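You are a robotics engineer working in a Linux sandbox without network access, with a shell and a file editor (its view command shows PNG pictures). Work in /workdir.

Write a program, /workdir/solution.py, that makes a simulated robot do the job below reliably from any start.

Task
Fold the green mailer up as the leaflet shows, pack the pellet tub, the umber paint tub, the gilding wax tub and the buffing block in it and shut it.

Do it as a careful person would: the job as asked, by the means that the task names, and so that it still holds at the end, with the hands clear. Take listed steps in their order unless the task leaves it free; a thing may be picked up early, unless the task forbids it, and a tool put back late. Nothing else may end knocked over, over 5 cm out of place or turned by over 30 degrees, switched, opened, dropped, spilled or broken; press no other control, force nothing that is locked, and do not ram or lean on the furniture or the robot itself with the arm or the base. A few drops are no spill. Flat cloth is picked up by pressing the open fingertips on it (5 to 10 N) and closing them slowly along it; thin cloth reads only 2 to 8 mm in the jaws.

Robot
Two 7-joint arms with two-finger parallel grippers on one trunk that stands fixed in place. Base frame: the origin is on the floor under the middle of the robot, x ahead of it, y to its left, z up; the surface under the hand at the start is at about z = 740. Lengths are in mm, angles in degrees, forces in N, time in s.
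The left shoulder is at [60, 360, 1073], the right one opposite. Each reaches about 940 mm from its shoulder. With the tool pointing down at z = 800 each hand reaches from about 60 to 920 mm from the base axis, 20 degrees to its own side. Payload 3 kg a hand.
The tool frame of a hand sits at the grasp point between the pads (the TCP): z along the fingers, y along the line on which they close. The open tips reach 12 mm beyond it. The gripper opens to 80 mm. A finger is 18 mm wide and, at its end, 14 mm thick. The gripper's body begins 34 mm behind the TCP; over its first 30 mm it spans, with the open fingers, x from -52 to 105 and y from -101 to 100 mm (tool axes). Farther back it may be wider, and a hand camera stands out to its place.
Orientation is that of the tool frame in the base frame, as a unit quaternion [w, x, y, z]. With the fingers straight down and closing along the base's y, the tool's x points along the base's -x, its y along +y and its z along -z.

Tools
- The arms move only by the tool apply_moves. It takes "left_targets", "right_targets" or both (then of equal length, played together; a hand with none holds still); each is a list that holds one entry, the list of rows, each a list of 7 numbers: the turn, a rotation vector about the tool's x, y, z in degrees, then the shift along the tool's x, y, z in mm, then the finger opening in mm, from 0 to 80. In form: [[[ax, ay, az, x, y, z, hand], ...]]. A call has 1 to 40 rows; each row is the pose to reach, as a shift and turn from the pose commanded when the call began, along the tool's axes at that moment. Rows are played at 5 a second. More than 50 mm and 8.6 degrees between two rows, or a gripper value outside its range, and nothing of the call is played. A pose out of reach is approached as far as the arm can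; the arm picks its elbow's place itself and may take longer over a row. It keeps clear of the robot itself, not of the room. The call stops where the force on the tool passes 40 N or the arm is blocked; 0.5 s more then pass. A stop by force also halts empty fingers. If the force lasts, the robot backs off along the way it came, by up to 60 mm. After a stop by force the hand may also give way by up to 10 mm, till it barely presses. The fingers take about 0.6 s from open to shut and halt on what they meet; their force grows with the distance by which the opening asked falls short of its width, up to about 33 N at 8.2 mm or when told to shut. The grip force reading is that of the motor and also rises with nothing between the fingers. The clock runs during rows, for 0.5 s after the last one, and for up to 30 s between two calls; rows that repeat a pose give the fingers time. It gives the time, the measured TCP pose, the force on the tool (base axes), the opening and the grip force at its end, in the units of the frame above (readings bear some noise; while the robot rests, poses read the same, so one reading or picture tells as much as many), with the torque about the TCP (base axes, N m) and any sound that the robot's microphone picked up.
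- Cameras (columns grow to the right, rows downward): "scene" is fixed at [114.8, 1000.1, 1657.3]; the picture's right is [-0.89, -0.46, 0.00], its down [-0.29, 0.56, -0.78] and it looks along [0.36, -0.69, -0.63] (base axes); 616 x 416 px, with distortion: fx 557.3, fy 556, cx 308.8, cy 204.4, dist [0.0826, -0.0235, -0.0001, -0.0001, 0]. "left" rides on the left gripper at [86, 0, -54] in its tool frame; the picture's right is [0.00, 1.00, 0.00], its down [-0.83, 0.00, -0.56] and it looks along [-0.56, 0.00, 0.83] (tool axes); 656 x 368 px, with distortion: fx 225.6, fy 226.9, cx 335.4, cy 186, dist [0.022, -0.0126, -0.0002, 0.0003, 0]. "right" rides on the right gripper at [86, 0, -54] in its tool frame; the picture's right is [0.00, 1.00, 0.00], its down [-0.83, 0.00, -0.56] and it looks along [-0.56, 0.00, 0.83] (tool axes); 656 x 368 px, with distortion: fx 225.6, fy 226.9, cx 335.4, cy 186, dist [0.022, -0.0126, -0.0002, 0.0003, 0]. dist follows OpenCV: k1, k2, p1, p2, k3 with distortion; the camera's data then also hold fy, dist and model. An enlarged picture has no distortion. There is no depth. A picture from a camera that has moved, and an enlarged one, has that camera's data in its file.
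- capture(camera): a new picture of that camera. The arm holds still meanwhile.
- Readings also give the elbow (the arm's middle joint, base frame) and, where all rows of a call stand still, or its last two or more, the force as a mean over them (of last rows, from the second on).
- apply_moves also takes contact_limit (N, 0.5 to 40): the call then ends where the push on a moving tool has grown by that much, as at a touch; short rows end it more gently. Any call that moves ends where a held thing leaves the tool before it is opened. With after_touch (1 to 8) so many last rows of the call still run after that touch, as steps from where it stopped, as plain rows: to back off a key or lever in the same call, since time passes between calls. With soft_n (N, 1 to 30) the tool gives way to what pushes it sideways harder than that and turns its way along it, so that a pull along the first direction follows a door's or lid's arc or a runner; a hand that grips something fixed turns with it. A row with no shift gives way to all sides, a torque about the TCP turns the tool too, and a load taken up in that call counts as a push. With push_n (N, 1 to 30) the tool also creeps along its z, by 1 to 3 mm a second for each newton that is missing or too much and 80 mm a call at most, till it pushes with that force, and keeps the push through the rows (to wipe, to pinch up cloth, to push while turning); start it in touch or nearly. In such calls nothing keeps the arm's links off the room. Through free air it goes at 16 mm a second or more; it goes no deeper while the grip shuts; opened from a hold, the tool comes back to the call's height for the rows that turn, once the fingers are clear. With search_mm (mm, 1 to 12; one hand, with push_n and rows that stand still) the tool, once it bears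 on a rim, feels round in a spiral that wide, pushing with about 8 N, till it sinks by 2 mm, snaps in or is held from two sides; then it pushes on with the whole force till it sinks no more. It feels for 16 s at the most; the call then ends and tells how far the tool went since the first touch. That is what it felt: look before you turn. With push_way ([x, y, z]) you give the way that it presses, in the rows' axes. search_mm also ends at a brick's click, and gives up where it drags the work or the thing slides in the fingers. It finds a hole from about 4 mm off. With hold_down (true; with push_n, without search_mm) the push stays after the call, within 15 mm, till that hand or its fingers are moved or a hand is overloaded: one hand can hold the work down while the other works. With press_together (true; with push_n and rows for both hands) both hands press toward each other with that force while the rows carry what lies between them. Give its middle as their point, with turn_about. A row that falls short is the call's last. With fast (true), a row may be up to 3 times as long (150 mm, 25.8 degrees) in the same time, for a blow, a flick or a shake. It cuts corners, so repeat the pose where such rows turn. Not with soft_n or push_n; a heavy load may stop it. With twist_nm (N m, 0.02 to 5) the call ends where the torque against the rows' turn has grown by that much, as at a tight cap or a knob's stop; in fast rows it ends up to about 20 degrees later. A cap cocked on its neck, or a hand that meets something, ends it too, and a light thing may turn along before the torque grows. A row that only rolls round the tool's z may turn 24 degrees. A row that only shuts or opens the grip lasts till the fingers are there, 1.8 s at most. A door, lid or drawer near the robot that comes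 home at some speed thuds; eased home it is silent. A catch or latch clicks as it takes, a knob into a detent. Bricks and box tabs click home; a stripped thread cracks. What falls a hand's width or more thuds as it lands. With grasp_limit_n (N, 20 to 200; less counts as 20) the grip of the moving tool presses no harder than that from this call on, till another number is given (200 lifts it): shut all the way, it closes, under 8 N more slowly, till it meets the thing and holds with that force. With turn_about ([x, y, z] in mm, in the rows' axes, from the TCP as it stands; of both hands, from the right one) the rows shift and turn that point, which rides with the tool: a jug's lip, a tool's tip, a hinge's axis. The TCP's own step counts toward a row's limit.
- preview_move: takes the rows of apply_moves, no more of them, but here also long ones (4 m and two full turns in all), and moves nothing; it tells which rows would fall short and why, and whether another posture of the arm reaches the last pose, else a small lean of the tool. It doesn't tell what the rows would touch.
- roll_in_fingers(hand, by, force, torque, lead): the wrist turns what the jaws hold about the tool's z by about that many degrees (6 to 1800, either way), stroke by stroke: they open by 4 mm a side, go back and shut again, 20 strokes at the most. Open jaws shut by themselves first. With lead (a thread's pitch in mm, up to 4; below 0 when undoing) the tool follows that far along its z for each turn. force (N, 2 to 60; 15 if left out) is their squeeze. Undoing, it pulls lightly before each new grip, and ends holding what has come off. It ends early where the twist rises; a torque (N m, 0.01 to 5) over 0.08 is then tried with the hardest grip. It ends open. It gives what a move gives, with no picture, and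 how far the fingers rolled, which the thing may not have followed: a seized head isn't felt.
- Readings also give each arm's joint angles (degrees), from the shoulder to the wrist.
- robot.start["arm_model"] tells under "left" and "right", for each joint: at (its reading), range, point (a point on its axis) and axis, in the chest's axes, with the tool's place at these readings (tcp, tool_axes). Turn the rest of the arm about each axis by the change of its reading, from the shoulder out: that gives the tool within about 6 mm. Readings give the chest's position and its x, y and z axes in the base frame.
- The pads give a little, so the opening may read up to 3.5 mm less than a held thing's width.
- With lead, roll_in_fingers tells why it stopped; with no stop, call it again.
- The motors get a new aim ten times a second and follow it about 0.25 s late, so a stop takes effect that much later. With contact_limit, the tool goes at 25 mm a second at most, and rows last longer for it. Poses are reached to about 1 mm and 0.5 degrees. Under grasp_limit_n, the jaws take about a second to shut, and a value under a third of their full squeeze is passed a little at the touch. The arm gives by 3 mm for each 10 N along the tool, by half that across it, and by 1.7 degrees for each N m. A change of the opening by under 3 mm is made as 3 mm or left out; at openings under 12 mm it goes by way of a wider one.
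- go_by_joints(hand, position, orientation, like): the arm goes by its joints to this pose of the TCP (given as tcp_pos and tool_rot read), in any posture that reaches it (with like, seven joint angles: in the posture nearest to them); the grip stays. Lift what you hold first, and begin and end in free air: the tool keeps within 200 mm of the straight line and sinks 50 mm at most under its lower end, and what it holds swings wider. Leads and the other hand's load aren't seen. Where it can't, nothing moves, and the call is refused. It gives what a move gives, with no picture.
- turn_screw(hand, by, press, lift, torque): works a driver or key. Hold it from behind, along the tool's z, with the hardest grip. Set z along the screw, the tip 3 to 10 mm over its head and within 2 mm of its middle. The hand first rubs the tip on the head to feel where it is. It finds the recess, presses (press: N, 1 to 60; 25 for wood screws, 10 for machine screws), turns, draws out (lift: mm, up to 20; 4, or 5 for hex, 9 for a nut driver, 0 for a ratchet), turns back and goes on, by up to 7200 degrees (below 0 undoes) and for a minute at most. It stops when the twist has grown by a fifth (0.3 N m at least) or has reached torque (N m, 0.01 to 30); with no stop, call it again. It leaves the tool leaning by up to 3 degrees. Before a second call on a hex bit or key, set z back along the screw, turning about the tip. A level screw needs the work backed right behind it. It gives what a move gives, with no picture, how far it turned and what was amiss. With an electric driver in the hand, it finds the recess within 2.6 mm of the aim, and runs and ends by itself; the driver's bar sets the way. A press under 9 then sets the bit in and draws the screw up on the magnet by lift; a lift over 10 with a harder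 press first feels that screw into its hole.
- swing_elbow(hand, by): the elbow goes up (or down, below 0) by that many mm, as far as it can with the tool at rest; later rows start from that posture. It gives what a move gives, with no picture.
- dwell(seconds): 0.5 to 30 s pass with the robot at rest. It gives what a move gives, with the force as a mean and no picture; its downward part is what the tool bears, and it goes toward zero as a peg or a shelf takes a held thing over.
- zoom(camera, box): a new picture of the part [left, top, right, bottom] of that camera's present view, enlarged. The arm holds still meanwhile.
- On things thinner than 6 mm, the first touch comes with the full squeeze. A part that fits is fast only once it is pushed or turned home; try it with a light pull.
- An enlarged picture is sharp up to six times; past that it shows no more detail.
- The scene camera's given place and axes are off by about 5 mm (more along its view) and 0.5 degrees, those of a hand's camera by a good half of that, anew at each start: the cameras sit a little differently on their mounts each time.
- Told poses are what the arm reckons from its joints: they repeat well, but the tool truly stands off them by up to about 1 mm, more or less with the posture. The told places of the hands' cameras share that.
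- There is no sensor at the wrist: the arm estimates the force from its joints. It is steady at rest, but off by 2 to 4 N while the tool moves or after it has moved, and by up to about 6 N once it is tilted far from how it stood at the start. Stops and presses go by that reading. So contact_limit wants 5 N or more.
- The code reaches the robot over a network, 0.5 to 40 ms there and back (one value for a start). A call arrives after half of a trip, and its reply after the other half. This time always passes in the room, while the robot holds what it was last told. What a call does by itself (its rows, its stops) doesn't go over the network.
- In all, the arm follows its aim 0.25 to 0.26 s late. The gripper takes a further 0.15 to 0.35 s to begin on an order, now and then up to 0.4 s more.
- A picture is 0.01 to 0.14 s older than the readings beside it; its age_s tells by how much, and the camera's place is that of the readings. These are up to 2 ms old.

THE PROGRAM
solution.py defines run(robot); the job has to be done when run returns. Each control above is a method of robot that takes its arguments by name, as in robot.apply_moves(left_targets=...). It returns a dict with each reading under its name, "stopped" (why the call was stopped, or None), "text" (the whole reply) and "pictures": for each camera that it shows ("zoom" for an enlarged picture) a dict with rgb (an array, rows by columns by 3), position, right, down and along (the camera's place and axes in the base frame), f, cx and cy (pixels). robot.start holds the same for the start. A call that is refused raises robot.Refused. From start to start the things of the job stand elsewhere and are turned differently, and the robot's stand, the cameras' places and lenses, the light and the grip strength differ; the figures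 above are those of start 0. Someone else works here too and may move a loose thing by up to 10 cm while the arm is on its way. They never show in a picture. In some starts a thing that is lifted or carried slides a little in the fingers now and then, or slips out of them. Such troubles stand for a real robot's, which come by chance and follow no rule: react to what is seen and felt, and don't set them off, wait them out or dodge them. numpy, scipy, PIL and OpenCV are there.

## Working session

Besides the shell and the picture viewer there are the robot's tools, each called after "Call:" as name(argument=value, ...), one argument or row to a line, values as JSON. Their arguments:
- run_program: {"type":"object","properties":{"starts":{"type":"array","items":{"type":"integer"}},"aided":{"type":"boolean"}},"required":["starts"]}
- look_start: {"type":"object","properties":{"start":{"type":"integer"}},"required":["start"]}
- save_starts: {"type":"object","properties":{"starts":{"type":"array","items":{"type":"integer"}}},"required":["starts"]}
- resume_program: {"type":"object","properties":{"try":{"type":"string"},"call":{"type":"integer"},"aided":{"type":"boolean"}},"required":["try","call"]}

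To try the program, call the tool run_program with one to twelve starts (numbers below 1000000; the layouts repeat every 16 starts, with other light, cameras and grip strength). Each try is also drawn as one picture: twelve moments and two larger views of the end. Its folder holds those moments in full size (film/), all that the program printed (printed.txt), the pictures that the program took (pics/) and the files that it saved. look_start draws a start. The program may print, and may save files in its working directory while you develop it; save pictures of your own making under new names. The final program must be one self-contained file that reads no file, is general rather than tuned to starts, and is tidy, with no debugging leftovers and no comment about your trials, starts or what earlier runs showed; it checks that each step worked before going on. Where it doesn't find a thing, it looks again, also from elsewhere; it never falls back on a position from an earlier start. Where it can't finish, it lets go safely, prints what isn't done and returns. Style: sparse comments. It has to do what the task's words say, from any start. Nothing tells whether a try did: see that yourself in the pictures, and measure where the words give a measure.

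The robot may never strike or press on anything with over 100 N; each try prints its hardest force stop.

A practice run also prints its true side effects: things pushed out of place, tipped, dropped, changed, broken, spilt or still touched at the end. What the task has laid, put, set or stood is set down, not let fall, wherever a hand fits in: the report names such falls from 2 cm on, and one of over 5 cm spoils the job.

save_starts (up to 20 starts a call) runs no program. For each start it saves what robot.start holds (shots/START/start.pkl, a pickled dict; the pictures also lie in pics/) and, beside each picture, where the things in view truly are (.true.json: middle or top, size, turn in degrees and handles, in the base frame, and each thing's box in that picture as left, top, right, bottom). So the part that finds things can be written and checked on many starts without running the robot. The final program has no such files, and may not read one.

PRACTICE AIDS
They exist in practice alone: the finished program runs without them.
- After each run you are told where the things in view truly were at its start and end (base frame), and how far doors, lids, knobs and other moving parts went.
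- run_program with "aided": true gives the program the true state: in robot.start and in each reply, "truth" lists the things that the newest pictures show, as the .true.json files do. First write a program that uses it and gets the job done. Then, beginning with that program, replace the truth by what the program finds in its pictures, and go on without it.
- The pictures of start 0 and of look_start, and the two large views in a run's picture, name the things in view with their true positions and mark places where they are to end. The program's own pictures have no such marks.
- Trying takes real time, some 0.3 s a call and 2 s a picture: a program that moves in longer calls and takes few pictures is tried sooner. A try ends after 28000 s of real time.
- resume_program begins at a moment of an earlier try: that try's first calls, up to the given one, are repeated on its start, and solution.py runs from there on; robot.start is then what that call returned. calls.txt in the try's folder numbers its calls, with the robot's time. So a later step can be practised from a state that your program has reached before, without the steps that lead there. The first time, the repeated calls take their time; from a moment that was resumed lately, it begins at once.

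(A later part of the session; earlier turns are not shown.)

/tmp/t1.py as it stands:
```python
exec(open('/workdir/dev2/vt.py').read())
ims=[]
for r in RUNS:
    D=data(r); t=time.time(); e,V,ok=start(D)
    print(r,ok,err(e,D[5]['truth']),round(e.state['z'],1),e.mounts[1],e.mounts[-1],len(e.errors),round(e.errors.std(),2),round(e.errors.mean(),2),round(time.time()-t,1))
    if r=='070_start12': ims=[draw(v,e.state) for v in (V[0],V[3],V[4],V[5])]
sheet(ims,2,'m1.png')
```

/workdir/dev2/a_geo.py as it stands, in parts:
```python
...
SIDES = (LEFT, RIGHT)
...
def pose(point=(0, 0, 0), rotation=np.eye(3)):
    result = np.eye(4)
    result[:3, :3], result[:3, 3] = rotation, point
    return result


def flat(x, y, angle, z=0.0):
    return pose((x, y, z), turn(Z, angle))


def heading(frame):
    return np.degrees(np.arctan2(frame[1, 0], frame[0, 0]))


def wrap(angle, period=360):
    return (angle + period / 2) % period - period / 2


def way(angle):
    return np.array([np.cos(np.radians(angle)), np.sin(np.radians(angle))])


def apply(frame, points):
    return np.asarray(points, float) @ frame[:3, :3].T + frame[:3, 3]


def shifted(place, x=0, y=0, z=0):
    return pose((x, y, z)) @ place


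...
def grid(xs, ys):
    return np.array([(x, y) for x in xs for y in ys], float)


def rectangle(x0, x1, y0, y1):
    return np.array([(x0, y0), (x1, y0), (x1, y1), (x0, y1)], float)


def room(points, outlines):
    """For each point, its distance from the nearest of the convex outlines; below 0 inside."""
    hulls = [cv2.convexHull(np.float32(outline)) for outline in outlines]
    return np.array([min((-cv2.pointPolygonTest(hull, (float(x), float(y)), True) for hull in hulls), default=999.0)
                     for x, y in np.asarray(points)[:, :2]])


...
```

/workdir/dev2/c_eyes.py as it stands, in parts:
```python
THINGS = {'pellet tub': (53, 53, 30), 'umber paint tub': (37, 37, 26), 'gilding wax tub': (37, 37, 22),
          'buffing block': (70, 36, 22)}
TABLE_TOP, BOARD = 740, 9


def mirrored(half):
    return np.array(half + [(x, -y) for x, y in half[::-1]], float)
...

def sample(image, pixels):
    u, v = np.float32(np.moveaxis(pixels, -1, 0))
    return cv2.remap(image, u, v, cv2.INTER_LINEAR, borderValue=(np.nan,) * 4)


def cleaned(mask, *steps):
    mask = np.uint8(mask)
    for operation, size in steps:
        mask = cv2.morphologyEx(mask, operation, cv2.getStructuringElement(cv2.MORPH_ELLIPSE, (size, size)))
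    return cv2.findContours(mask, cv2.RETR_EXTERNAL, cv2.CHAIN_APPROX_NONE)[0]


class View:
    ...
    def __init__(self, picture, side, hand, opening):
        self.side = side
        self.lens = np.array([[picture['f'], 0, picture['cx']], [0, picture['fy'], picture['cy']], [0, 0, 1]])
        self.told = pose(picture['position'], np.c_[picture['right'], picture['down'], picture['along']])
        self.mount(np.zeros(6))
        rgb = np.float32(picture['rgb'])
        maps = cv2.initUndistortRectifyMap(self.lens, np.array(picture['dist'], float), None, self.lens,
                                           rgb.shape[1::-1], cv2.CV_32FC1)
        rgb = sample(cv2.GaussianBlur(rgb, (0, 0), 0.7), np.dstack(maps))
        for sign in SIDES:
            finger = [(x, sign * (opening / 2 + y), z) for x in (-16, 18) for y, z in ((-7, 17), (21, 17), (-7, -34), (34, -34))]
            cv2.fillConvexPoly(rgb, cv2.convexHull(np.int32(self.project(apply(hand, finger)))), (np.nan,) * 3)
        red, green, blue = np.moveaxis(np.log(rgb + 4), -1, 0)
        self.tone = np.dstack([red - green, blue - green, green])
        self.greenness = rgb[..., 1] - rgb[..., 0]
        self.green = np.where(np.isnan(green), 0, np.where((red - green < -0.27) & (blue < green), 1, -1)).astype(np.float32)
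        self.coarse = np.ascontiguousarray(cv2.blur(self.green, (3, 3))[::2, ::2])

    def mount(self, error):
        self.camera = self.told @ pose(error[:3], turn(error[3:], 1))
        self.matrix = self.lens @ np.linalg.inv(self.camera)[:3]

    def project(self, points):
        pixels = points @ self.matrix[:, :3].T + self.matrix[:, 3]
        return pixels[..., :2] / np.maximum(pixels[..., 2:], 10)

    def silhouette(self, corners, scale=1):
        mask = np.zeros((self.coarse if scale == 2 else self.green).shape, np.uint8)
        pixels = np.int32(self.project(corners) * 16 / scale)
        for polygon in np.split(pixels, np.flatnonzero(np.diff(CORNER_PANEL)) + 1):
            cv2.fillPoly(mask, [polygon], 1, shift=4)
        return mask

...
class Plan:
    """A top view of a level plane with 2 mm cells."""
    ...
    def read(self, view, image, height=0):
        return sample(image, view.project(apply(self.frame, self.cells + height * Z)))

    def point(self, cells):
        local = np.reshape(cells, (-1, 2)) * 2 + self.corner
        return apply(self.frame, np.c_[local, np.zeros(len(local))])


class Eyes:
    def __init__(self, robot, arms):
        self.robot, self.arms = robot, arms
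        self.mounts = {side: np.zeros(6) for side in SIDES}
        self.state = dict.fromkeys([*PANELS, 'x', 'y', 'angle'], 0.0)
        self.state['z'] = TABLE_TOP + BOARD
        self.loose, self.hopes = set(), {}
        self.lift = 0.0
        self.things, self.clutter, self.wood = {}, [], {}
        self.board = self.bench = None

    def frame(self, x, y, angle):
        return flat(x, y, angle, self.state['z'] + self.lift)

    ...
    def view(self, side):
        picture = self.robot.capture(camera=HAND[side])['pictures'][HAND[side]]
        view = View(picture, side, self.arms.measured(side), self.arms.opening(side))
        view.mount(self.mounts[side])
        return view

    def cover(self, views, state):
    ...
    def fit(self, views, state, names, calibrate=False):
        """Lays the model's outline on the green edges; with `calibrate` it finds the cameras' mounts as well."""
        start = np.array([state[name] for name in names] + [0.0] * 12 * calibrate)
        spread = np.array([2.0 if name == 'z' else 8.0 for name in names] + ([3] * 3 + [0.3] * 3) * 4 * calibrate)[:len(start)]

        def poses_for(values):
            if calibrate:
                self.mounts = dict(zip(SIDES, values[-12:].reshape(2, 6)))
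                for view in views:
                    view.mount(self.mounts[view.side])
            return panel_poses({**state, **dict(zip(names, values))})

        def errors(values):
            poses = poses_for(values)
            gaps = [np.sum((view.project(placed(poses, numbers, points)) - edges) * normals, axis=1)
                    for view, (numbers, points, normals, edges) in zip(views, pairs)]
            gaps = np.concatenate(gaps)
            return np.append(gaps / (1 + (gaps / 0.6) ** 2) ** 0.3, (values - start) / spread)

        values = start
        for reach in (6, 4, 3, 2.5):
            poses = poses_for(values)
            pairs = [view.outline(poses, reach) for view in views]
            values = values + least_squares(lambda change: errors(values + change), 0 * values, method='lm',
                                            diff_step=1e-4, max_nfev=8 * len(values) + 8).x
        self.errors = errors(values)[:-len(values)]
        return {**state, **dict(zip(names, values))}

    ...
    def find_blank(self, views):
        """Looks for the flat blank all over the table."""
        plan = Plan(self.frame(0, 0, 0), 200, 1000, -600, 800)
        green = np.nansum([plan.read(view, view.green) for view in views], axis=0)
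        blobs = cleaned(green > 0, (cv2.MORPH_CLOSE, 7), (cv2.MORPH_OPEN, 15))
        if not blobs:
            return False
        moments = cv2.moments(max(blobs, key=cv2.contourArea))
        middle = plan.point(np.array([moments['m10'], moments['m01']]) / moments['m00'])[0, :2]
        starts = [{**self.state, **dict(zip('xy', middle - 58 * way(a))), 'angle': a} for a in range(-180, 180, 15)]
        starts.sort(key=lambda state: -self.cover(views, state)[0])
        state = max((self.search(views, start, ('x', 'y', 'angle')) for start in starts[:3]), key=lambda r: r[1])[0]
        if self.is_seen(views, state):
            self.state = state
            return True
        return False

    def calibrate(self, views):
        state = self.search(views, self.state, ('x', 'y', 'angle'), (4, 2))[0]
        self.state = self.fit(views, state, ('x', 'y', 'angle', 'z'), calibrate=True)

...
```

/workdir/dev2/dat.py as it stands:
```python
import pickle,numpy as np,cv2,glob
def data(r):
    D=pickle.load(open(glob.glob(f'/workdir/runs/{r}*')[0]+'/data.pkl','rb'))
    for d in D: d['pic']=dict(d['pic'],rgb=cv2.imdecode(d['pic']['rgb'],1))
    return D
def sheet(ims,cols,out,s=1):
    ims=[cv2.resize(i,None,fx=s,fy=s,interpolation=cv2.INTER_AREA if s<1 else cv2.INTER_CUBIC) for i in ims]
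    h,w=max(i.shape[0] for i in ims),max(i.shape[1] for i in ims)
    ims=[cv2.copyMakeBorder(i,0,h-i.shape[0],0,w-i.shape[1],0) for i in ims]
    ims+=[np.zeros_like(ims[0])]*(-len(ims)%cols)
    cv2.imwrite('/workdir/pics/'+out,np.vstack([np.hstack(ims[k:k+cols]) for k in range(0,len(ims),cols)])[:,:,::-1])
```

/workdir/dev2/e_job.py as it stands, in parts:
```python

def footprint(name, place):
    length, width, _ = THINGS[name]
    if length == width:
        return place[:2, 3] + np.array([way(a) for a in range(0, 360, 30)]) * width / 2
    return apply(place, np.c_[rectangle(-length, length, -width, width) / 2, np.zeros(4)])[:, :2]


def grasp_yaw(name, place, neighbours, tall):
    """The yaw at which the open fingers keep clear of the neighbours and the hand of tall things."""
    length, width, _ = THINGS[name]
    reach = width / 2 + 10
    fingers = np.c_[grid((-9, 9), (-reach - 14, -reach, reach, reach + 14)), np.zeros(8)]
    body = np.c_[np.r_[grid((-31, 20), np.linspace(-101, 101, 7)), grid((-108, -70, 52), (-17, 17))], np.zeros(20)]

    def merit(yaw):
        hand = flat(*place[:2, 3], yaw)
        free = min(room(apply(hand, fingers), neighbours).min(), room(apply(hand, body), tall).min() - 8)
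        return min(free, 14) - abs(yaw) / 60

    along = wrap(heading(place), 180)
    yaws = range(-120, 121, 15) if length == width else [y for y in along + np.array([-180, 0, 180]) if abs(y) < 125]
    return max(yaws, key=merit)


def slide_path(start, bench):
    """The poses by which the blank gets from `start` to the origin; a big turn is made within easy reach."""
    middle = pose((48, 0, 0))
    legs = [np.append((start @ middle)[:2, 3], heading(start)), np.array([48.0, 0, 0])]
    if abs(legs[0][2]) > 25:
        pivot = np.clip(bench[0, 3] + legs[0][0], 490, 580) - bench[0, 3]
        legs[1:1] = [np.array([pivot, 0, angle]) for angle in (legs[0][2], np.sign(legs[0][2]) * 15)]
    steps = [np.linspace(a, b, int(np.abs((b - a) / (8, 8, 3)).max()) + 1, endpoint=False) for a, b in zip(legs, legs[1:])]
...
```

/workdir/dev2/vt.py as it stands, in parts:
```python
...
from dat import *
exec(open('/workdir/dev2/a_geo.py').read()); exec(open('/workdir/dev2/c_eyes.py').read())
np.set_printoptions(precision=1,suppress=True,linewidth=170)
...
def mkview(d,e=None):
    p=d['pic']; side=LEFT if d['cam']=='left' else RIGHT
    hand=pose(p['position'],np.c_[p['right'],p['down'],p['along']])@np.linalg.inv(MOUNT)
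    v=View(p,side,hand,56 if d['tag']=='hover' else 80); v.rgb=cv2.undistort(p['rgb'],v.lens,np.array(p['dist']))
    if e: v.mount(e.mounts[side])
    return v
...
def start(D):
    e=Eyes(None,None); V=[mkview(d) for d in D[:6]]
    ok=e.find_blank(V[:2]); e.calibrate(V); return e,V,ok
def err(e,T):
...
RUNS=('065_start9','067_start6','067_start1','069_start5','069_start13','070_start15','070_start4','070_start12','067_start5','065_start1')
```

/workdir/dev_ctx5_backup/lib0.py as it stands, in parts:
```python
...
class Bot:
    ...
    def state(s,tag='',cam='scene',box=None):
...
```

```bash
cd /workdir && python3 - <<'E'
import re
g=open('dev2/a_geo.py').read()
g=g.replace("""def apply(frame, points):
    return np.asarray(points, float) @ frame[:3, :3].T + frame[:3, 3]
""","""def apply(frame, points):
    points = np.asarray(points, float)
    return points @ frame[:3, :points.shape[-1]].T + frame[:3, 3]
""")
g=g.replace("hulls = [cv2.convexHull(np.float32(outline)) for outline in outlines]","hulls = [cv2.convexHull(np.float32(outline)[:, :2].copy()) for outline in outlines]")
open('dev2/a_geo.py','w').write(g)
s=open('dev2/c_eyes.py').read()
s=s.replace('''def sample(image, pixels):''','''def footprint(name, place):
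    length, width, _ = THINGS[name]
    if length == width:
        return apply(place, [way(angle) * width / 2 for angle in range(0, 360, 20)])
    return apply(place, rectangle(-length, length, -width, width) / 2)


def coloured_part(name, place):
    """Of the white tub only the lid stands out against the wood."""
    half = THINGS[name][2] / 2 * Z
    top = footprint(name, place) + half
    return top if name == 'pellet tub' else np.vstack([top, top - 2 * half])


def thing_masks(tone):
    """Which pixels have each thing's colour, for tones taken relative to the board's wood."""
    red, blue, light = np.moveaxis(tone, -1, 0)
    lit = np.uint8(np.clip(np.nan_to_num(light + 0.8 * np.clip(blue, 0, 0.25)) * 80 + 170, 0, 255))
    bright = cv2.subtract(lit, cv2.medianBlur(lit, 151)) > 16
    return {'pellet tub': bright & (abs(blue - 0.25) < 0.11) & (abs(red + 0.13) < 0.09),
            'umber paint tub': (red > 0.07) & (abs(blue) < 0.38) & (light < -0.35),
            'gilding wax tub': (blue < -0.28) & (abs(red - 0.07) < 0.11),
            'buffing block': (blue > 0.48) & (red > 0)}


def centroid(outline):
    moments = cv2.moments(outline)
    return np.array([moments['m10'], moments['m01']]) / moments['m00']


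def sample(image, pixels):''')
s=s.replace('''        self.green = np.where(np.isnan(green), 0, np.where((red - green < -0.27) & (blue < green), 1, -1)).astype(np.float32)
        self.coarse = np.ascontiguousarray(cv2.blur(self.green, (3, 3))[::2, ::2])
''','''        card = (red - green < -0.27) & (blue < green)
        self.green = np.float32(np.where(card, 1, -1) * np.isfinite(green))
        _, patches, stats, _ = cv2.connectedComponentsWithStats(np.uint8(self.green < 0), connectivity=4)
        enclosed = (self.green < 0) & (stats[patches, cv2.CC_STAT_AREA] < 6000)
        self.coarse = cv2.blur(self.green * ~enclosed, (3, 3))[::2, ::2].copy()
''')
s=s.replace('''    def silhouette(self, corners, scale=1):''','''    def ground(self, pixel, height):
        ray = self.camera[:3, :3] @ np.linalg.solve(self.lens, [*pixel, 1])
        return (self.camera[:3, 3] + ray * (height - self.camera[2, 3]) / min(ray[2], -0.05))[:2]

    def silhouette(self, corners, scale=1):''')
s=s.replace('''    def point(self, cells):
        local = np.reshape(cells, (-1, 2)) * 2 + self.corner
        return apply(self.frame, np.c_[local, np.zeros(len(local))])
''','''    def points(self, cells):
        return apply(self.frame, np.reshape(cells, (-1, 2)) * 2 + self.corner)[:, :2]
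''')
s=s.replace('''        return flat(x, y, angle, self.state['z'] + self.lift)''','''        return flat(x, y, angle, self.state['z'])''')
s=s.replace('''        view.mount(self.mounts[side])
        return view
''','''        view.told[2, 3] += self.lift
        view.mount(self.mounts[side])
        return view

    def correct_height(self, by):
        """Moves everything that was seen, the cameras too, to the height at which the board was felt."""
        self.lift += by
        self.state['z'] += by
        self.board, self.bench = shifted(self.board, z=by), shifted(self.bench, z=by)
''')
s=s.replace('''        moments = cv2.moments(max(blobs, key=cv2.contourArea))
        middle = plan.point(np.array([moments['m10'], moments['m01']]) / moments['m00'])[0, :2]
''','''        middle = plan.points(centroid(max(blobs, key=cv2.contourArea)))[0]
''')
s=s.replace("self.board = self.bench = None","self.board = self.board_size = self.bench = None")
s+='''
    def mosaic(self, views, plan, height=0):
        layers = [plan.read(view, view.tone, height) - self.wood[view.side] for view in views]
        return np.moveaxis(np.ma.median(np.ma.masked_invalid(layers), axis=0).filled(np.nan), -1, 0)

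    def find_board(self, views):
        """Finds the board, the table's edge in front of it and the clutter around it."""
        near = apply(self.mailer, grid(range(-110, 280, 10), range(-260, 261, 10)))[None]
        for side in SIDES:
            tones = np.hstack([sample(view.tone, view.project(near)) for view in views if view.side == side])[0]
            self.wood[side] = np.median(tones[tones[:, 0] > -0.1], axis=0)
        plan = Plan(self.frame(self.state['x'], self.state['y'], 0), -400, 560, -560, 560)
        red, blue, light = self.mosaic(views, plan)
        covered = ((abs(blue) < 0.14) & (light > -0.45)) | ((red < -0.35) & (blue < 0.3))
        blobs = cleaned(covered, (cv2.MORPH_CLOSE, 3), (cv2.MORPH_OPEN, 41))
        if not blobs:
            return False
        middle, size, angle = cv2.minAreaRect(np.float32(plan.points(max(blobs, key=cv2.contourArea))))
        self.board = self.frame(*middle, wrap(angle, 90))
        depth, width = self.board_size = np.array(size if abs(wrap(angle, 180)) < 45 else size[::-1]) / 2

        blue = self.mosaic(views, Plan(self.board, -depth - 100, -depth - 7, -200, 200), -BOARD)[1]
        profile = np.median(np.nan_to_num(blue), axis=0)[::-1]
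        edge = -depth - 7 - 2 * np.cumprod(profile > 0.78 * profile[:4].max()).sum()
        self.bench = self.board @ pose((edge + OVERHANG_FROM, 0, 0))

        plan = Plan(self.board, edge + 10, depth + 30, -width - 400, width + 400)
        red, blue, light = self.mosaic(views, plan, -BOARD)
        foreign = ((abs(blue - 0.27) > 0.1) | (light < -0.7)) & (abs(plan.cells[..., 1]) > width + 10)
        self.clutter = [plan.points(blob) for blob in cleaned(foreign, (cv2.MORPH_CLOSE, 9), (cv2.MORPH_OPEN, 51))]
        return 180 < depth < 320 and 280 < width < 450

    def beyond_board(self, points):
        return np.max(np.abs(apply(np.linalg.inv(self.board), points)[..., :2]) - self.board_size, axis=-1)

    def level(self, spot):
        """The height on which a thing stands at this spot; one that straddles the board's edge sits part way down."""
        if np.all(np.abs(apply(np.linalg.inv(self.mailer), spot)[:2]) < (59, 98)):
            return self.state['z'] + 3
        return self.state['z'] - BOARD * np.clip(self.beyond_board(spot) / 22, 0, 1)

    def match(self, view, name, hull):
        """How well the thing can account for this outline, and the place at which it does."""
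        length, width, height = THINGS[name]
        aim = centroid(hull)
        spot, results = view.ground(aim, self.state['z'] + height / 2), []
        x, y, _ = apply(np.linalg.inv(self.board), spot)
        depth, breadth = self.board_size
        if abs(x) > depth + 25 or abs(y) > breadth + 260 or room([spot], self.clutter)[0] < 5:
            return 0, None
        for angle in [0] * 4 + list(range(2, 180, 2)) * (length != width):
            place = flat(*spot, angle, self.level(spot) + height / 2)
            model = cv2.convexHull(np.float32(view.project(coloured_part(name, place))))
            shared = cv2.intersectConvexConvex(hull, model)[0]
            results.append((shared / (cv2.contourArea(hull) + cv2.contourArea(model) - shared), place))
            spot = spot + view.ground(aim, place[2, 3]) - view.ground(centroid(model), place[2, 3])
        return max(results[3:], key=lambda result: result[0])

    def find_things(self, views, names=THINGS):
        """Notes where the named things lie and returns those that were seen."""
        found = {}
        for view in views:
            masks = thing_masks(view.tone - self.wood[view.side])
            for name in names:
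                for blob in cleaned(masks[name], (cv2.MORPH_OPEN, 2), (cv2.MORPH_CLOSE, 5), (cv2.MORPH_OPEN, 5)):
                    if cv2.contourArea(blob) > 80:
                        overlap, place = self.match(view, name, np.float32(cv2.convexHull(blob)))
                        if overlap > found.get(name, [0.58])[0]:
                            found[name] = overlap, place
        self.things.update({name: place for name, (_, place) in found.items()})
        return found
'''
s=s.replace("TABLE_TOP, BOARD = 740, 9\n","TABLE_TOP, BOARD = 740, 9\n# With its origin this far behind the table's edge, the blank's front wall overhangs it.\nOVERHANG_FROM = 97\n")
s=s.replace("(cv2.MORPH_OPEN, 2), (cv2.MORPH_CLOSE, 5), (cv2.MORPH_OPEN, 5)","(cv2.MORPH_OPEN, 3), (cv2.MORPH_CLOSE, 5)")
open('dev2/c_eyes.py','w').write(s)
v=open('dev2/vt.py').read()
v=v.replace("e.calibrate(V); return","e.calibrate(V); ok=e.find_board(V) and ok; return")
open('dev2/vt.py','w').write(v)
E
cat > /tmp/t8.py <<'E'
exec(open('/workdir/dev2/vt.py').read())
import collections
S=collections.defaultdict(list)
for r in RUNS:
    D=data(r); t=time.time(); e,V,ok=start(D)
    print(r,ok,e.board[:2,3],e.board_size,'gap',round(97-apply(np.linalg.inv(e.board),e.bench[:3,3])[0]-e.board_size[0]),[np.r_[c.min(0),c.max(0)].round().tolist() for c in [apply(np.linalg.inv(e.board),c)[:,:2] for c in e.clutter]],'%.1fs'%(time.time()-t))
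    for i,d in enumerate(D):
        if d['tag']=='held': continue
        m=d['truth']['green mailer']; e.state.update(x=m['centre'][0],y=m['centre'][1],angle=m['yaw']+90)
        v=mkview(d,e); F=e.find_things([v])
        for n in THINGS:
            t=d['truth'].get(n)
            if not t: continue
            c=np.array(t['centre'],float); px=v.project(c); inbox=np.linalg.norm(c[:2]-m['centre'][:2])<90
            tag=d['tag']
            if tag=='hover' and np.linalg.norm(px-(335,160))>45: tag='hover-other'
            if tag=='packed' and not inbox: tag='hover-other'
            if tag=='things' and (c[1]-m['centre'][1])*v.side<120: tag='things-far'
            if tag=='mailer' and inbox: tag='mailer-in'
            if n in F:
                o,p=F[n]; er=np.linalg.norm(p[:2,3]-c[:2]); da=wrap(heading(p)-t['yaw'],180) if 'block' in n else 0
                S[tag,n].append((1,o,er,abs(da)))
                if er>14 or (tag=='hover' and er>3): print('   ',i,tag,n,round(o,2),p[:3,3]-c,t['tilt'],round(da))
            else:
                S[tag,n].append((0,np.nan,np.nan,np.nan))
                if tag in('hover','packed'): print('   MISS',i,tag,n)
np.set_printoptions(precision=2)
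for k in sorted(S):
    A=np.array(S[k]); B=A[A[:,0]>0]
    print(k,'%d/%d'%(len(B),len(A)),*([np.percentile(B[:,1],(0,50)),np.percentile(B[:,2],(50,90,100)),np.percentile(B[:,3],(50,100))] if len(B) else []))
E
python3 /tmp/t8.py
```

```text
065_start9 True [638.9 166.6] [230.6 350.7] gap 27 [[208.0, 687.0, 260.0, 749.0], [-248.0, 445.0, 28.0, 749.0], [184.0, 443.0, 260.0, 627.0], [-8.0, -751.0, 228.0, -517.0]] 1.0s
    18 mailer pellet tub 0.62 [-250.1 -655.3   -2.2] 0 0
    20 mailer pellet tub 0.81 [-248.1 -652.3   -2.2] 0 0
    26 mailer pellet tub 0.59 [-225.6 -654.8   -2.2] 0 0
    46 hover gilding wax tub 0.95 [ 3.2 -0.4 -2.2] 0 0
    52 mailer-in pellet tub 0.77 [  60.5 -386.8   -5.2] 0 0
    60 mailer-in pellet tub 0.79 [  81.3 -380.8   -5.2] 0 0
067_start6 True [529.9 -25.4] [229. 350.] gap 21 [[202.0, 688.0, 258.0, 748.0], [192.0, 490.0, 258.0, 618.0], [-240.0, 484.0, 8.0, 748.0], [20.0, -750.0, 234.0, -472.0]] 0.8s
067_start1 True [580.3 191.5] [230.7 350.7] gap 19 [[-240.0, 467.0, 14.0, 749.0], [28.0, -751.0, 246.0, -489.0]] 0.8s
    4 survey buffing block 0.62 [  5.4 -14.5   0. ] 0 -23
    5 survey buffing block 0.58 [-9.9 12.5  0. ] 0 -3
    27 mailer pellet tub 0.81 [-276.8 -370.1   -8.8] 0 0
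    29 mailer pellet tub 0.77 [-277.9 -367.4   -9. ] 0 0
    41 mailer-in pellet tub 0.72 [-230.7 -137.3  -11. ] 0 0
    45 mailer-in pellet tub 0.65 [-234.4 -146.5  -10.9] 0 0
    53 mailer-in pellet tub 0.65 [-233.5 -145.   -10.6] 0 0
    55 mailer-in pellet tub 0.62 [-235.4 -146.   -10.9] 0 0
    57 mailer-in pellet tub 0.58 [-234.2 -146.1  -10.8] 0 0
    59 mailer-in pellet tub 0.65 [-233.  -142.6  -10.3] 0 0
    61 mailer-in pellet tub 0.64 [-233.7 -145.2  -10.6] 0 0
069_start5 True [685.4  20.8] [230.8 351.3] gap 25 [[-246.0, 489.0, 32.0, 751.0], [6.0, -751.0, 240.0, -469.0]] 0.8s
    32 things-far pellet tub 0.61 [108.6  56.2   0.9] 0 0
069_start13 True [548.   50.8] [230. 350.] gap 37 [[-257.0, 458.0, 41.0, 748.0], [1.0, -750.0, 229.0, -498.0]] 0.8s
    55 hover-other pellet tub 0.67 [  91.8 -455.3   -9.2] 0 0
070_start15 True [584.5 140.3] [230.6 351. ] gap 25 [[-246.0, 469.0, 22.0, 751.0], [20.0, -751.0, 260.0, -491.0]] 0.9s
    34 things-far pellet tub 0.6 [181.1  31.2  -3. ] 0 0
    44 mailer-in pellet tub 0.73 [-225.5 -148.9  -15. ] 0 0
    48 mailer-in pellet tub 0.67 [-220.9 -149.6  -13.4] 0 0
    52 mailer-in pellet tub 0.7 [-221.7 -151.8  -13.8] 0 0
    56 mailer-in pellet tub 0.72 [-216.4 -147.8  -12.5] 0 0
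    58 mailer-in pellet tub 0.77 [-218.1 -147.6  -13.2] 0 0
    62 mailer-in pellet tub 0.69 [-213.7 -149.1  -12.2] 0 0
070_start4 True [637.9  73.3] [232. 350.] gap 27 [[-249.0, 486.0, 1.0, 748.0], [11.0, -750.0, 227.0, -472.0]] 0.8s
    3 survey pellet tub 0.62 [ -3.4 -13.9  -1.2] 0 0
070_start12 True [682.  175.4] [230. 352.] gap 19 [[-239.0, 484.0, 35.0, 750.0], [19.0, -752.0, 249.0, -472.0]] 0.8s
067_start5 True [685.4  19.9] [230.7 350.3] gap 25 [[-246.0, 490.0, 30.0, 750.0], [6.0, -750.0, 240.0, -468.0]] 0.9s
    7 things-far pellet tub 0.61 [  1.3 -16.3   1.2] 0 0
065_start1 True [580.3 191.4] [230.6 350.7] gap 19 [[-240.0, 467.0, 16.0, 749.0], [28.0, -751.0, 246.0, -489.0]] 0.8s
    4 survey buffing block 0.62 [  6.  -15.1  -0.1] 0 -25
('hover', 'buffing block') 10/10 [0.92 0.94] [0.96 1.67 2.38] [0.5 1. ]
('hover', 'gilding wax tub') 9/9 [0.86 0.95] [1.57 2.48 3.23] [0. 0.]
('hover', 'pellet tub') 12/12 [0.91 0.94] [1.46 2.33 2.57] [0. 0.]
('hover', 'umber paint tub') 11/11 [0.85 0.95] [0.56 1.79 2.62] [0. 0.]
('hover-other', 'buffing block') 25/53 [0.67 0.87] [ 3.21  9.23 12.33] [ 5. 36.]
('hover-other', 'gilding wax tub') 14/47 [0.59 0.86] [ 1.9   7.1  11.52] [0. 0.]
('hover-other', 'pellet tub') 1/30 [0.67 0.67] [464.4 464.4 464.4] [0. 0.]
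('hover-other', 'umber paint tub') 2/38 [0.87 0.9 ] [1.93 3.05 3.33] [0. 0.]
('mailer', 'buffing block') 83/270 [0.58 0.69] [ 7.48 10.01 12.91] [ 9. 20.]
('mailer', 'gilding wax tub') 103/254 [0.59 0.87] [1.32 5.27 8.6 ] [0. 0.]
('mailer', 'pellet tub') 108/226 [0.59 0.94] [  1.98   7.03 701.37] [0. 0.]
('mailer', 'umber paint tub') 97/240 [0.59 0.88] [1.99 3.72 6.84] [0. 0.]
('mailer-in', 'buffing block') 52/76 [0.69 0.77] [4.14 5.23 5.97] [ 3. 10.]
('mailer-in', 'gilding wax tub') 34/92 [0.74 0.79] [4.4  5.35 5.74] [0. 0.]
('mailer-in', 'pellet tub') 62/120 [0.58 0.73] [  7.4  274.69 391.49] [0. 0.]
('mailer-in', 'umber paint tub') 20/106 [0.58 0.62] [5.57 6.85 7.18] [0. 0.]
('packed', 'buffing block') 7/7 [0.8  0.81] [6.75 7.95 8.23] [3. 3.]
('packed', 'gilding wax tub') 14/14 [0.78 0.82] [4.08 5.28 5.56] [0. 0.]
('packed', 'pellet tub') 28/28 [0.72 0.73] [8.4  9.61 9.88] [0. 0.]
('packed', 'umber paint tub') 21/21 [0.68 0.72] [6.07 8.49 8.65] [0. 0.]
('survey', 'buffing block') 40/60 [0.58 0.8 ] [ 4.02 10.05 16.25] [ 5. 25.]
('survey', 'gilding wax tub') 32/60 [0.59 0.79] [ 2.7   5.67 10.29] [0. 0.]
('survey', 'pellet tub') 53/60 [0.58 0.9 ] [ 2.67  9.57 14.32] [0. 0.]
('survey', 'umber paint tub') 38/60 [0.59 0.85] [2.   3.81 6.94] [0. 0.]
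('things', 'buffing block') 25/25 [0.8  0.84] [1.45 2.23 3.14] [4. 7.]
('things', 'gilding wax tub') 21/25 [0.7  0.84] [1.37 2.32 2.97] [0. 0.]
('things', 'pellet tub') 22/22 [0.9  0.95] [1.33 2.14 2.29] [0. 0.]
('things', 'umber paint tub') 13/25 [0.7  0.85] [0.97 2.91 3.18] [0. 0.]
('things-far', 'buffing block') 11/22 [0.62 0.78] [4.89 5.82 6.89] [ 6. 12.]
('things-far', 'gilding wax tub') 8/22 [0.68 0.83] [2.65 4.72 5.  ] [0. 0.]
('things-far', 'pellet tub') 13/25 [0.6  0.71] [  8.74 101.06 183.78] [0. 0.]
('things-far', 'umber paint tub') 8/22 [0.67 0.75] [5.02 6.57 6.6 ] [0. 0.]
```

```bash
cd /workdir && cat > /tmp/t9.py <<'E'
exec(open('/workdir/dev2/vt.py').read())
ims=[]
for r,I in (('065_start9',(20,52)),('067_start1',(27,41)),('069_start5',(32,)),('069_start13',(55,)),('070_start15',(34,58))):
    D=data(r); e,V,ok=start(D)
    for i in I:
        d=D[i]; m=d['truth']['green mailer']; e.state.update(x=m['centre'][0],y=m['centre'][1],angle=m['yaw']+90)
        v=mkview(d,e); F=e.find_things([v]); im=v.rgb.copy()
        p=v.project(F['pellet tub'][1][:3,3]); cv2.circle(im,tuple(np.int32(p)),25,(255,0,0),1); ims.append(im)
sheet(ims,3,'m1.png',.75)
E
python3 /tmp/t9.py
```

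```text
(no output)
```

View /workdir/pics/m1.png

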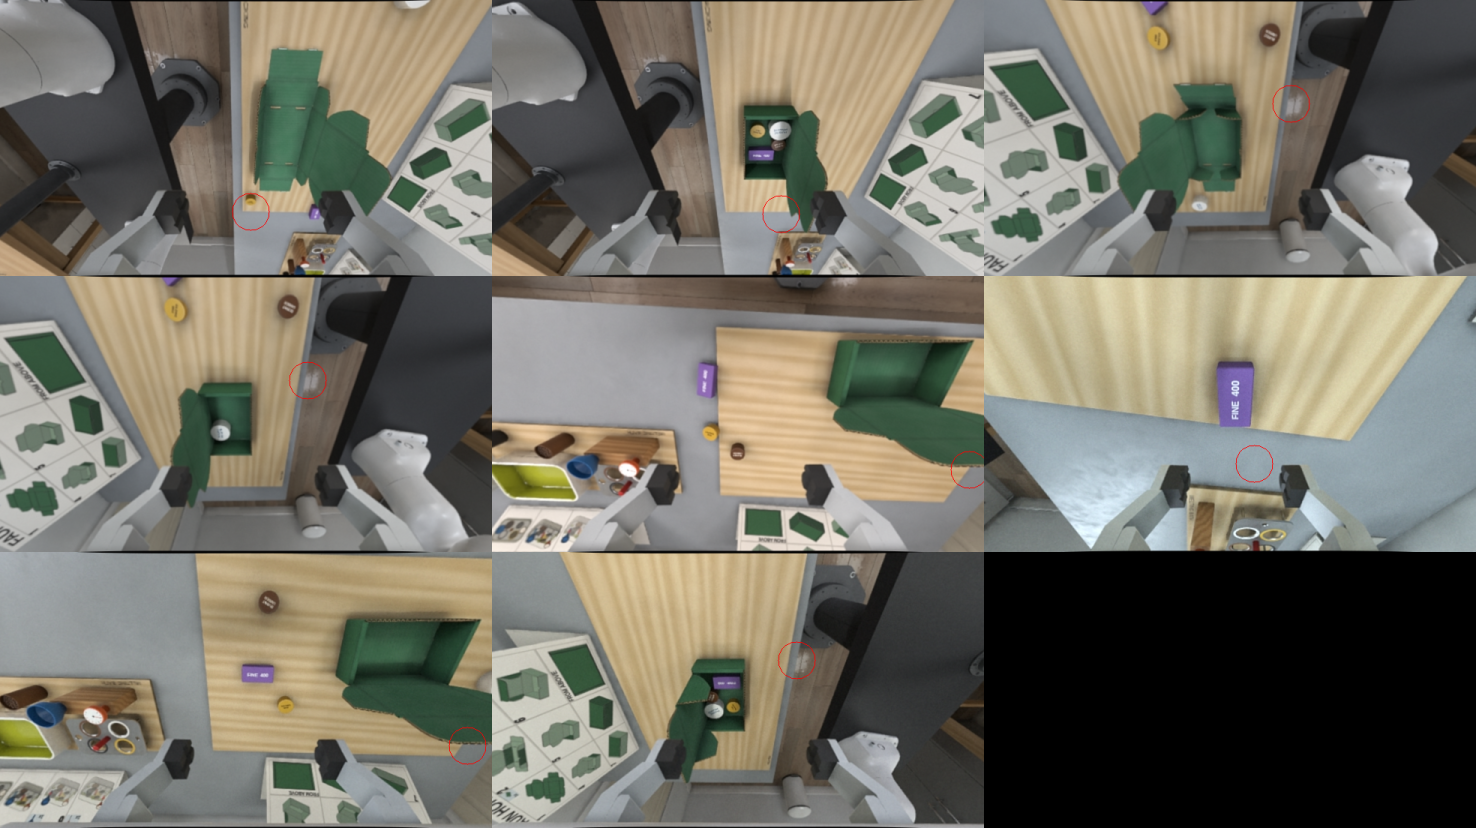

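```bash
cd /workdir && python3 - <<'E'
s=open('dev2/c_eyes.py').read()
a=s.index('def coloured_part'); b=s.index('def centroid')
s=s[:a]+'''def thing_masks(tone):
    """Which pixels have each thing's colour, for tones taken relative to the board's wood."""
    red, blue, light = np.moveaxis(tone, -1, 0)
    purple = red + blue / 2
    lit = np.uint8(np.clip(np.nan_to_num(light + 0.8 * np.clip(blue, 0, 0.25)) * 80 + 170, 0, 255))
    bright = cv2.subtract(lit, cv2.medianBlur(lit, 151)) > 17
    return {'pellet tub': bright & (abs(blue - 0.25) < 0.11) & (abs(red + 0.13) < 0.09),
            'umber paint tub': (purple > 0.055) & (blue < 0.4),
            'gilding wax tub': (purple < -0.065) & (blue < -0.14) & (red > -0.03),
            'buffing block': (blue > 0.48) & (red > 0)}


'''+s[b:]
a=s.index('    def match(self')
s=s[:a]+'''    def match(self, view, name, blob):
        """How well the thing can account for this patch, and the place at which it does."""
        length, width, height = THINGS[name]
        hull = np.float32(cv2.convexHull(blob))
        aim, area = centroid(hull), cv2.contourArea(hull)
        spot, results = view.ground(aim, self.state['z'] + height / 2), []
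        x, y, _ = apply(np.linalg.inv(self.bench), spot)
        if not 10 - OVERHANG_FROM < x < 400 or abs(y) > 620 or room([spot], self.clutter)[0] < 5:
            return 0, None
        # Against the wood, only the lid of the white tub stands out.
        for bottom in (-height / 2, height / 2)[:1 + (name == 'pellet tub')]:
            for count, angle in enumerate([0] * 4 + list(range(2, 180, 2)) * (length != width)):
                place = flat(*spot, angle, self.level(spot) + height / 2)
                solid = np.vstack([footprint(name, place) + z * Z for z in (bottom, height / 2)])
                model = cv2.convexHull(np.float32(view.project(solid)))
                shared = cv2.intersectConvexConvex(hull, model)[0]
                if count > 2:
                    results.append((shared / (area + cv2.contourArea(model) - shared), place))
                spot = spot + view.ground(aim, place[2, 3]) - view.ground(centroid(model), place[2, 3])
        overlap, place = max(results, key=lambda result: result[0])
        return overlap * min(1, cv2.contourArea(blob) / area + 0.1), place

    def find_things(self, views, names=THINGS, wanted=lambda place: True):
        """Notes where the named things lie and returns those that were seen."""
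        found = {}
        for view in views:
            masks = thing_masks(view.tone - self.wood[view.side])
            for name in names:
                for blob in cleaned(masks[name], (cv2.MORPH_OPEN, 3), (cv2.MORPH_CLOSE, 5)):
                    if cv2.contourArea(blob) > 80:
                        overlap, place = self.match(view, name, blob)
                        least = 0.72 if name == 'pellet tub' else 0.6
                        if overlap > found.get(name, [least])[0] and wanted(place):
                            found[name] = overlap, place
        self.things.update({name: place for name, (_, place) in found.items()})
        return found
'''
s=s.replace("2.0 if name == 'z'","0.7 if name == 'z'")
open('dev2/c_eyes.py','w').write(s)
E
python3 /tmp/t8.py | cut -c1-110; python3 /tmp/t1.py
```

```text
065_start9 True [639.1 166.6] [230.7 350.7] gap 27 [[208.0, 685.0, 260.0, 749.0], [-248.0, 445.0, 28.0, 749.0]
    4 survey umber paint tub 0.69 [  1.9 -15.   -0.6] 0 0
    18 mailer pellet tub 0.78 [-246.9 -655.5   -0.6] 0 0
    42 hover umber paint tub 0.96 [ 1.3 -2.7 -0.6] 0 0
    46 hover-other pellet tub 0.72 [ 6.3 15.5 -0.6] 0 0
    46 hover gilding wax tub 0.96 [ 3.6 -0.6 -0.6] 0 0
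067_start6 True [529.8 -25.4] [229. 350.] gap 21 [[202.0, 688.0, 258.0, 748.0], [192.0, 490.0, 258.0, 618.0], 
    12 mailer pellet tub 0.82 [-276.2 -692.1   -9. ] 0 0
    57 mailer-in pellet tub 0.8 [  32.3 -382.7   -3. ] 0 0
067_start1 True [580.3 191.5] [230.7 350.7] gap 19 [[-240.0, 467.0, 14.0, 749.0], [28.0, -751.0, 246.0, -489.0
    4 survey buffing block 0.62 [  5.4 -14.4   0. ] 0 -23
    42 hover-other pellet tub 0.77 [10.1 12.3  0. ] 0 0
069_start5 True [685.4  20.8] [230.8 351.3] gap 25 [[-246.0, 489.0, 32.0, 751.0], [6.0, -751.0, 240.0, -469.0]
   MISS 40 packed umber paint tub
069_start13 True [547.8  50.8] [230. 350.] gap 37 [[-257.0, 458.0, 39.0, 748.0], [1.0, -750.0, 229.0, -498.0]]
070_start15 True [584.6 140.3] [230.5 351. ] gap 25 [[-246.0, 469.0, 22.0, 751.0], [18.0, -751.0, 260.0, -491.
070_start4 True [638.   73.3] [232. 350.] gap 27 [[-249.0, 486.0, 1.0, 748.0], [11.0, -750.0, 225.0, -472.0]] 
   MISS 46 packed umber paint tub
   MISS 50 packed umber paint tub
070_start12 True [681.8 175.3] [230. 352.] gap 19 [[-239.0, 484.0, 35.0, 750.0], [19.0, -752.0, 249.0, -472.0]
    3 survey pellet tub 0.73 [ 4.4 14.9  0.7] 0 0
067_start5 True [685.3  19.9] [230.7 350.3] gap 25 [[-246.0, 490.0, 30.0, 750.0], [6.0, -750.0, 240.0, -468.0]
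    3 survey pellet tub 0.73 [ 1.  14.3  0.3] 0 0
065_start1 True [580.3 191.4] [230.6 350.7] gap 19 [[-240.0, 467.0, 16.0, 749.0], [28.0, -751.0, 246.0, -489.0
    4 survey buffing block 0.62 [  6.  -15.1  -0. ] 0 -25
    25 mailer pellet tub 0.73 [ 4.  15.6 -0. ] 0 0
    27 mailer pellet tub 0.72 [ 4.9 16.4 -0. ] 0 0
('hover', 'buffing block') 10/10 [0.92 0.94] [0.89 1.69 2.21] [0.5 1. ]
('hover', 'gilding wax tub') 9/9 [0.88 0.94] [1.83 2.81 3.63] [0. 0.]
('hover', 'pellet tub') 12/12 [0.92 0.95] [1.52 2.22 2.29] [0. 0.]
('hover', 'umber paint tub') 11/11 [0.88 0.95] [0.65 1.75 3.02] [0. 0.]
('hover-other', 'buffing block') 25/53 [0.67 0.87] [ 3.2   9.26 12.37] [ 5. 36.]
('hover-other', 'gilding wax tub') 14/47 [0.65 0.88] [2.96 5.   6.3 ] [0. 0.]
('hover-other', 'pellet tub') 3/30 [0.72 0.77] [15.91 16.55 16.71] [0. 0.]
('hover-other', 'umber paint tub') 2/38 [0.9  0.92] [3.55 5.31 5.75] [0. 0.]
('mailer', 'buffing block') 72/270 [0.6 0.7] [ 6.55  9.71 11.96] [ 8. 20.]
('mailer', 'gilding wax tub') 117/254 [0.6  0.88] [2.43 6.34 8.99] [0. 0.]
('mailer', 'pellet tub') 101/226 [0.72 0.95] [  1.88   5.93 745.2 ] [0. 0.]
('mailer', 'umber paint tub') 141/240 [0.61 0.82] [ 3.38  7.57 10.14] [0. 0.]
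('mailer-in', 'buffing block') 52/76 [0.69 0.77] [4.14 5.23 5.93] [ 3. 10.]
('mailer-in', 'gilding wax tub') 43/92 [0.71 0.76] [4.37 5.37 5.68] [0. 0.]
('mailer-in', 'pellet tub') 28/120 [0.73 0.8 ] [  4.65  10.2  384.07] [0. 0.]
('mailer-in', 'umber paint tub') 9/106 [0.6  0.63] [6.81 8.04 8.29] [0. 0.]
('packed', 'buffing block') 7/7 [0.8  0.81] [6.81 7.86 8.1 ] [3. 3.]
('packed', 'gilding wax tub') 14/14 [0.79 0.83] [3.99 5.17 5.51] [0. 0.]
('packed', 'pellet tub') 28/28 [0.88 0.91] [2.8  4.13 5.38] [0. 0.]
('packed', 'umber paint tub') 18/21 [0.61 0.65] [7.12 9.   9.52] [0. 0.]
('survey', 'buffing block') 38/60 [0.62 0.8 ] [ 3.79  9.95 16.26] [ 5.5 25. ]
('survey', 'gilding wax tub') 37/60 [0.6  0.83] [3.42 5.91 7.71] [0. 0.]
('survey', 'pellet tub') 52/60 [0.72 0.9 ] [ 2.31  8.97 15.51] [0. 0.]
('survey', 'umber paint tub') 45/60 [0.67 0.88] [ 2.32  8.   15.1 ] [0. 0.]
('things', 'buffing block') 25/25 [0.8  0.84] [1.61 2.4  3.33] [4. 7.]
('things', 'gilding wax tub') 21/25 [0.73 0.86] [1.89 3.58 4.3 ] [0. 0.]
('things', 'pellet tub') 22/22 [0.9  0.96] [1.31 1.89 2.07] [0. 0.]
('things', 'umber paint tub') 22/25 [0.83 0.92] [1.25 2.69 4.45] [0. 0.]
('things-far', 'buffing block') 11/22 [0.62 0.78] [4.77 5.83 7.06] [ 6. 12.]
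('things-far', 'gilding wax tub') 10/22 [0.66 0.82] [4.3  6.03 6.71] [0. 0.]
('things-far', 'pellet tub') 8/25 [0.72 0.75] [6.09 7.57 8.14] [0. 0.]
('things-far', 'umber paint tub') 6/22 [0.66 0.69] [5.3  5.89 5.97] [0. 0.]
065_start9 True [-0.1 -0.   0.5] 748.4 [ 1.   1.1  0.9 -0.  -0.5  0. ] [-1.3  2.  -5.   0.2  0.4 -0.1] 1230 0.34 0.03 1.0
067_start6 True [-0.2 -0.4  0. ] 749.0 [ 1.7  2.  -1.  -0.2 -0.3 -0.2] [-1.3  2.5  1.8 -0.3  0.1 -0.3] 1194 0.3 0.07 0.8
067_start1 True [0.3 0.8 0. ] 749.0 [-0.6 -1.5 -3.6 -0.1 -0.2  0.3] [ 0.5 -1.6 -4.4 -0.2 -0.5  0.7] 1192 0.32 0.1 0.9
069_start5 True [-0.6  0.5 -0.2] 749.2 [-0.4  0.4 -2.3 -0.3 -0.1  0.2] [ 2.5 -1.2 -4.3 -0.4 -0.2  0.3] 1139 0.31 0.12 0.9
069_start13 True [-0.2 -0.2 -0. ] 749.8 [ 0.8 -1.9 -1.4  0.2  0.2 -0.2] [ 0.4 -0.1 -1.1 -0.   0.2  0.1] 1249 0.31 0.1 0.8
070_start15 True [ 0.6 -0.8 -0.3] 748.3 [ 0.6  1.6 -1.8  0.1 -0.4 -0. ] [-0.9 -0.2 -7.2 -0.  -0.4  0.2] 1214 0.35 0.02 0.9
070_start4 True [-0.  -0.7 -0.4] 748.7 [ 3.6 -0.3 -0.4 -0.2 -0.1  0.3] [-1.5 -0.8  0.7 -0.2 -0.2  0.1] 1187 0.33 0.05 0.8
070_start12 True [ 1.8  0.3 -0.3] 749.7 [ 1.5  0.9  6.2 -0.1  0.4  0.3] [ 2.   2.9  1.5  0.  -0.1  0.2] 1234 0.38 0.1 0.8
067_start5 True [-0.6  0.5 -0.2] 749.3 [-0.4  0.5 -2.3 -0.3 -0.1  0.2] [ 2.9 -0.7 -4.5 -0.3 -0.3  0.3] 1142 0.32 0.13 0.7
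065_start1 True [0.4 0.7 0. ] 749.0 [-0.8 -1.3 -3.6 -0.1 -0.2  0.3] [ 0.6 -1.6 -4.4 -0.2 -0.5  0.7] 1192 0.32 0.1 0.8
```

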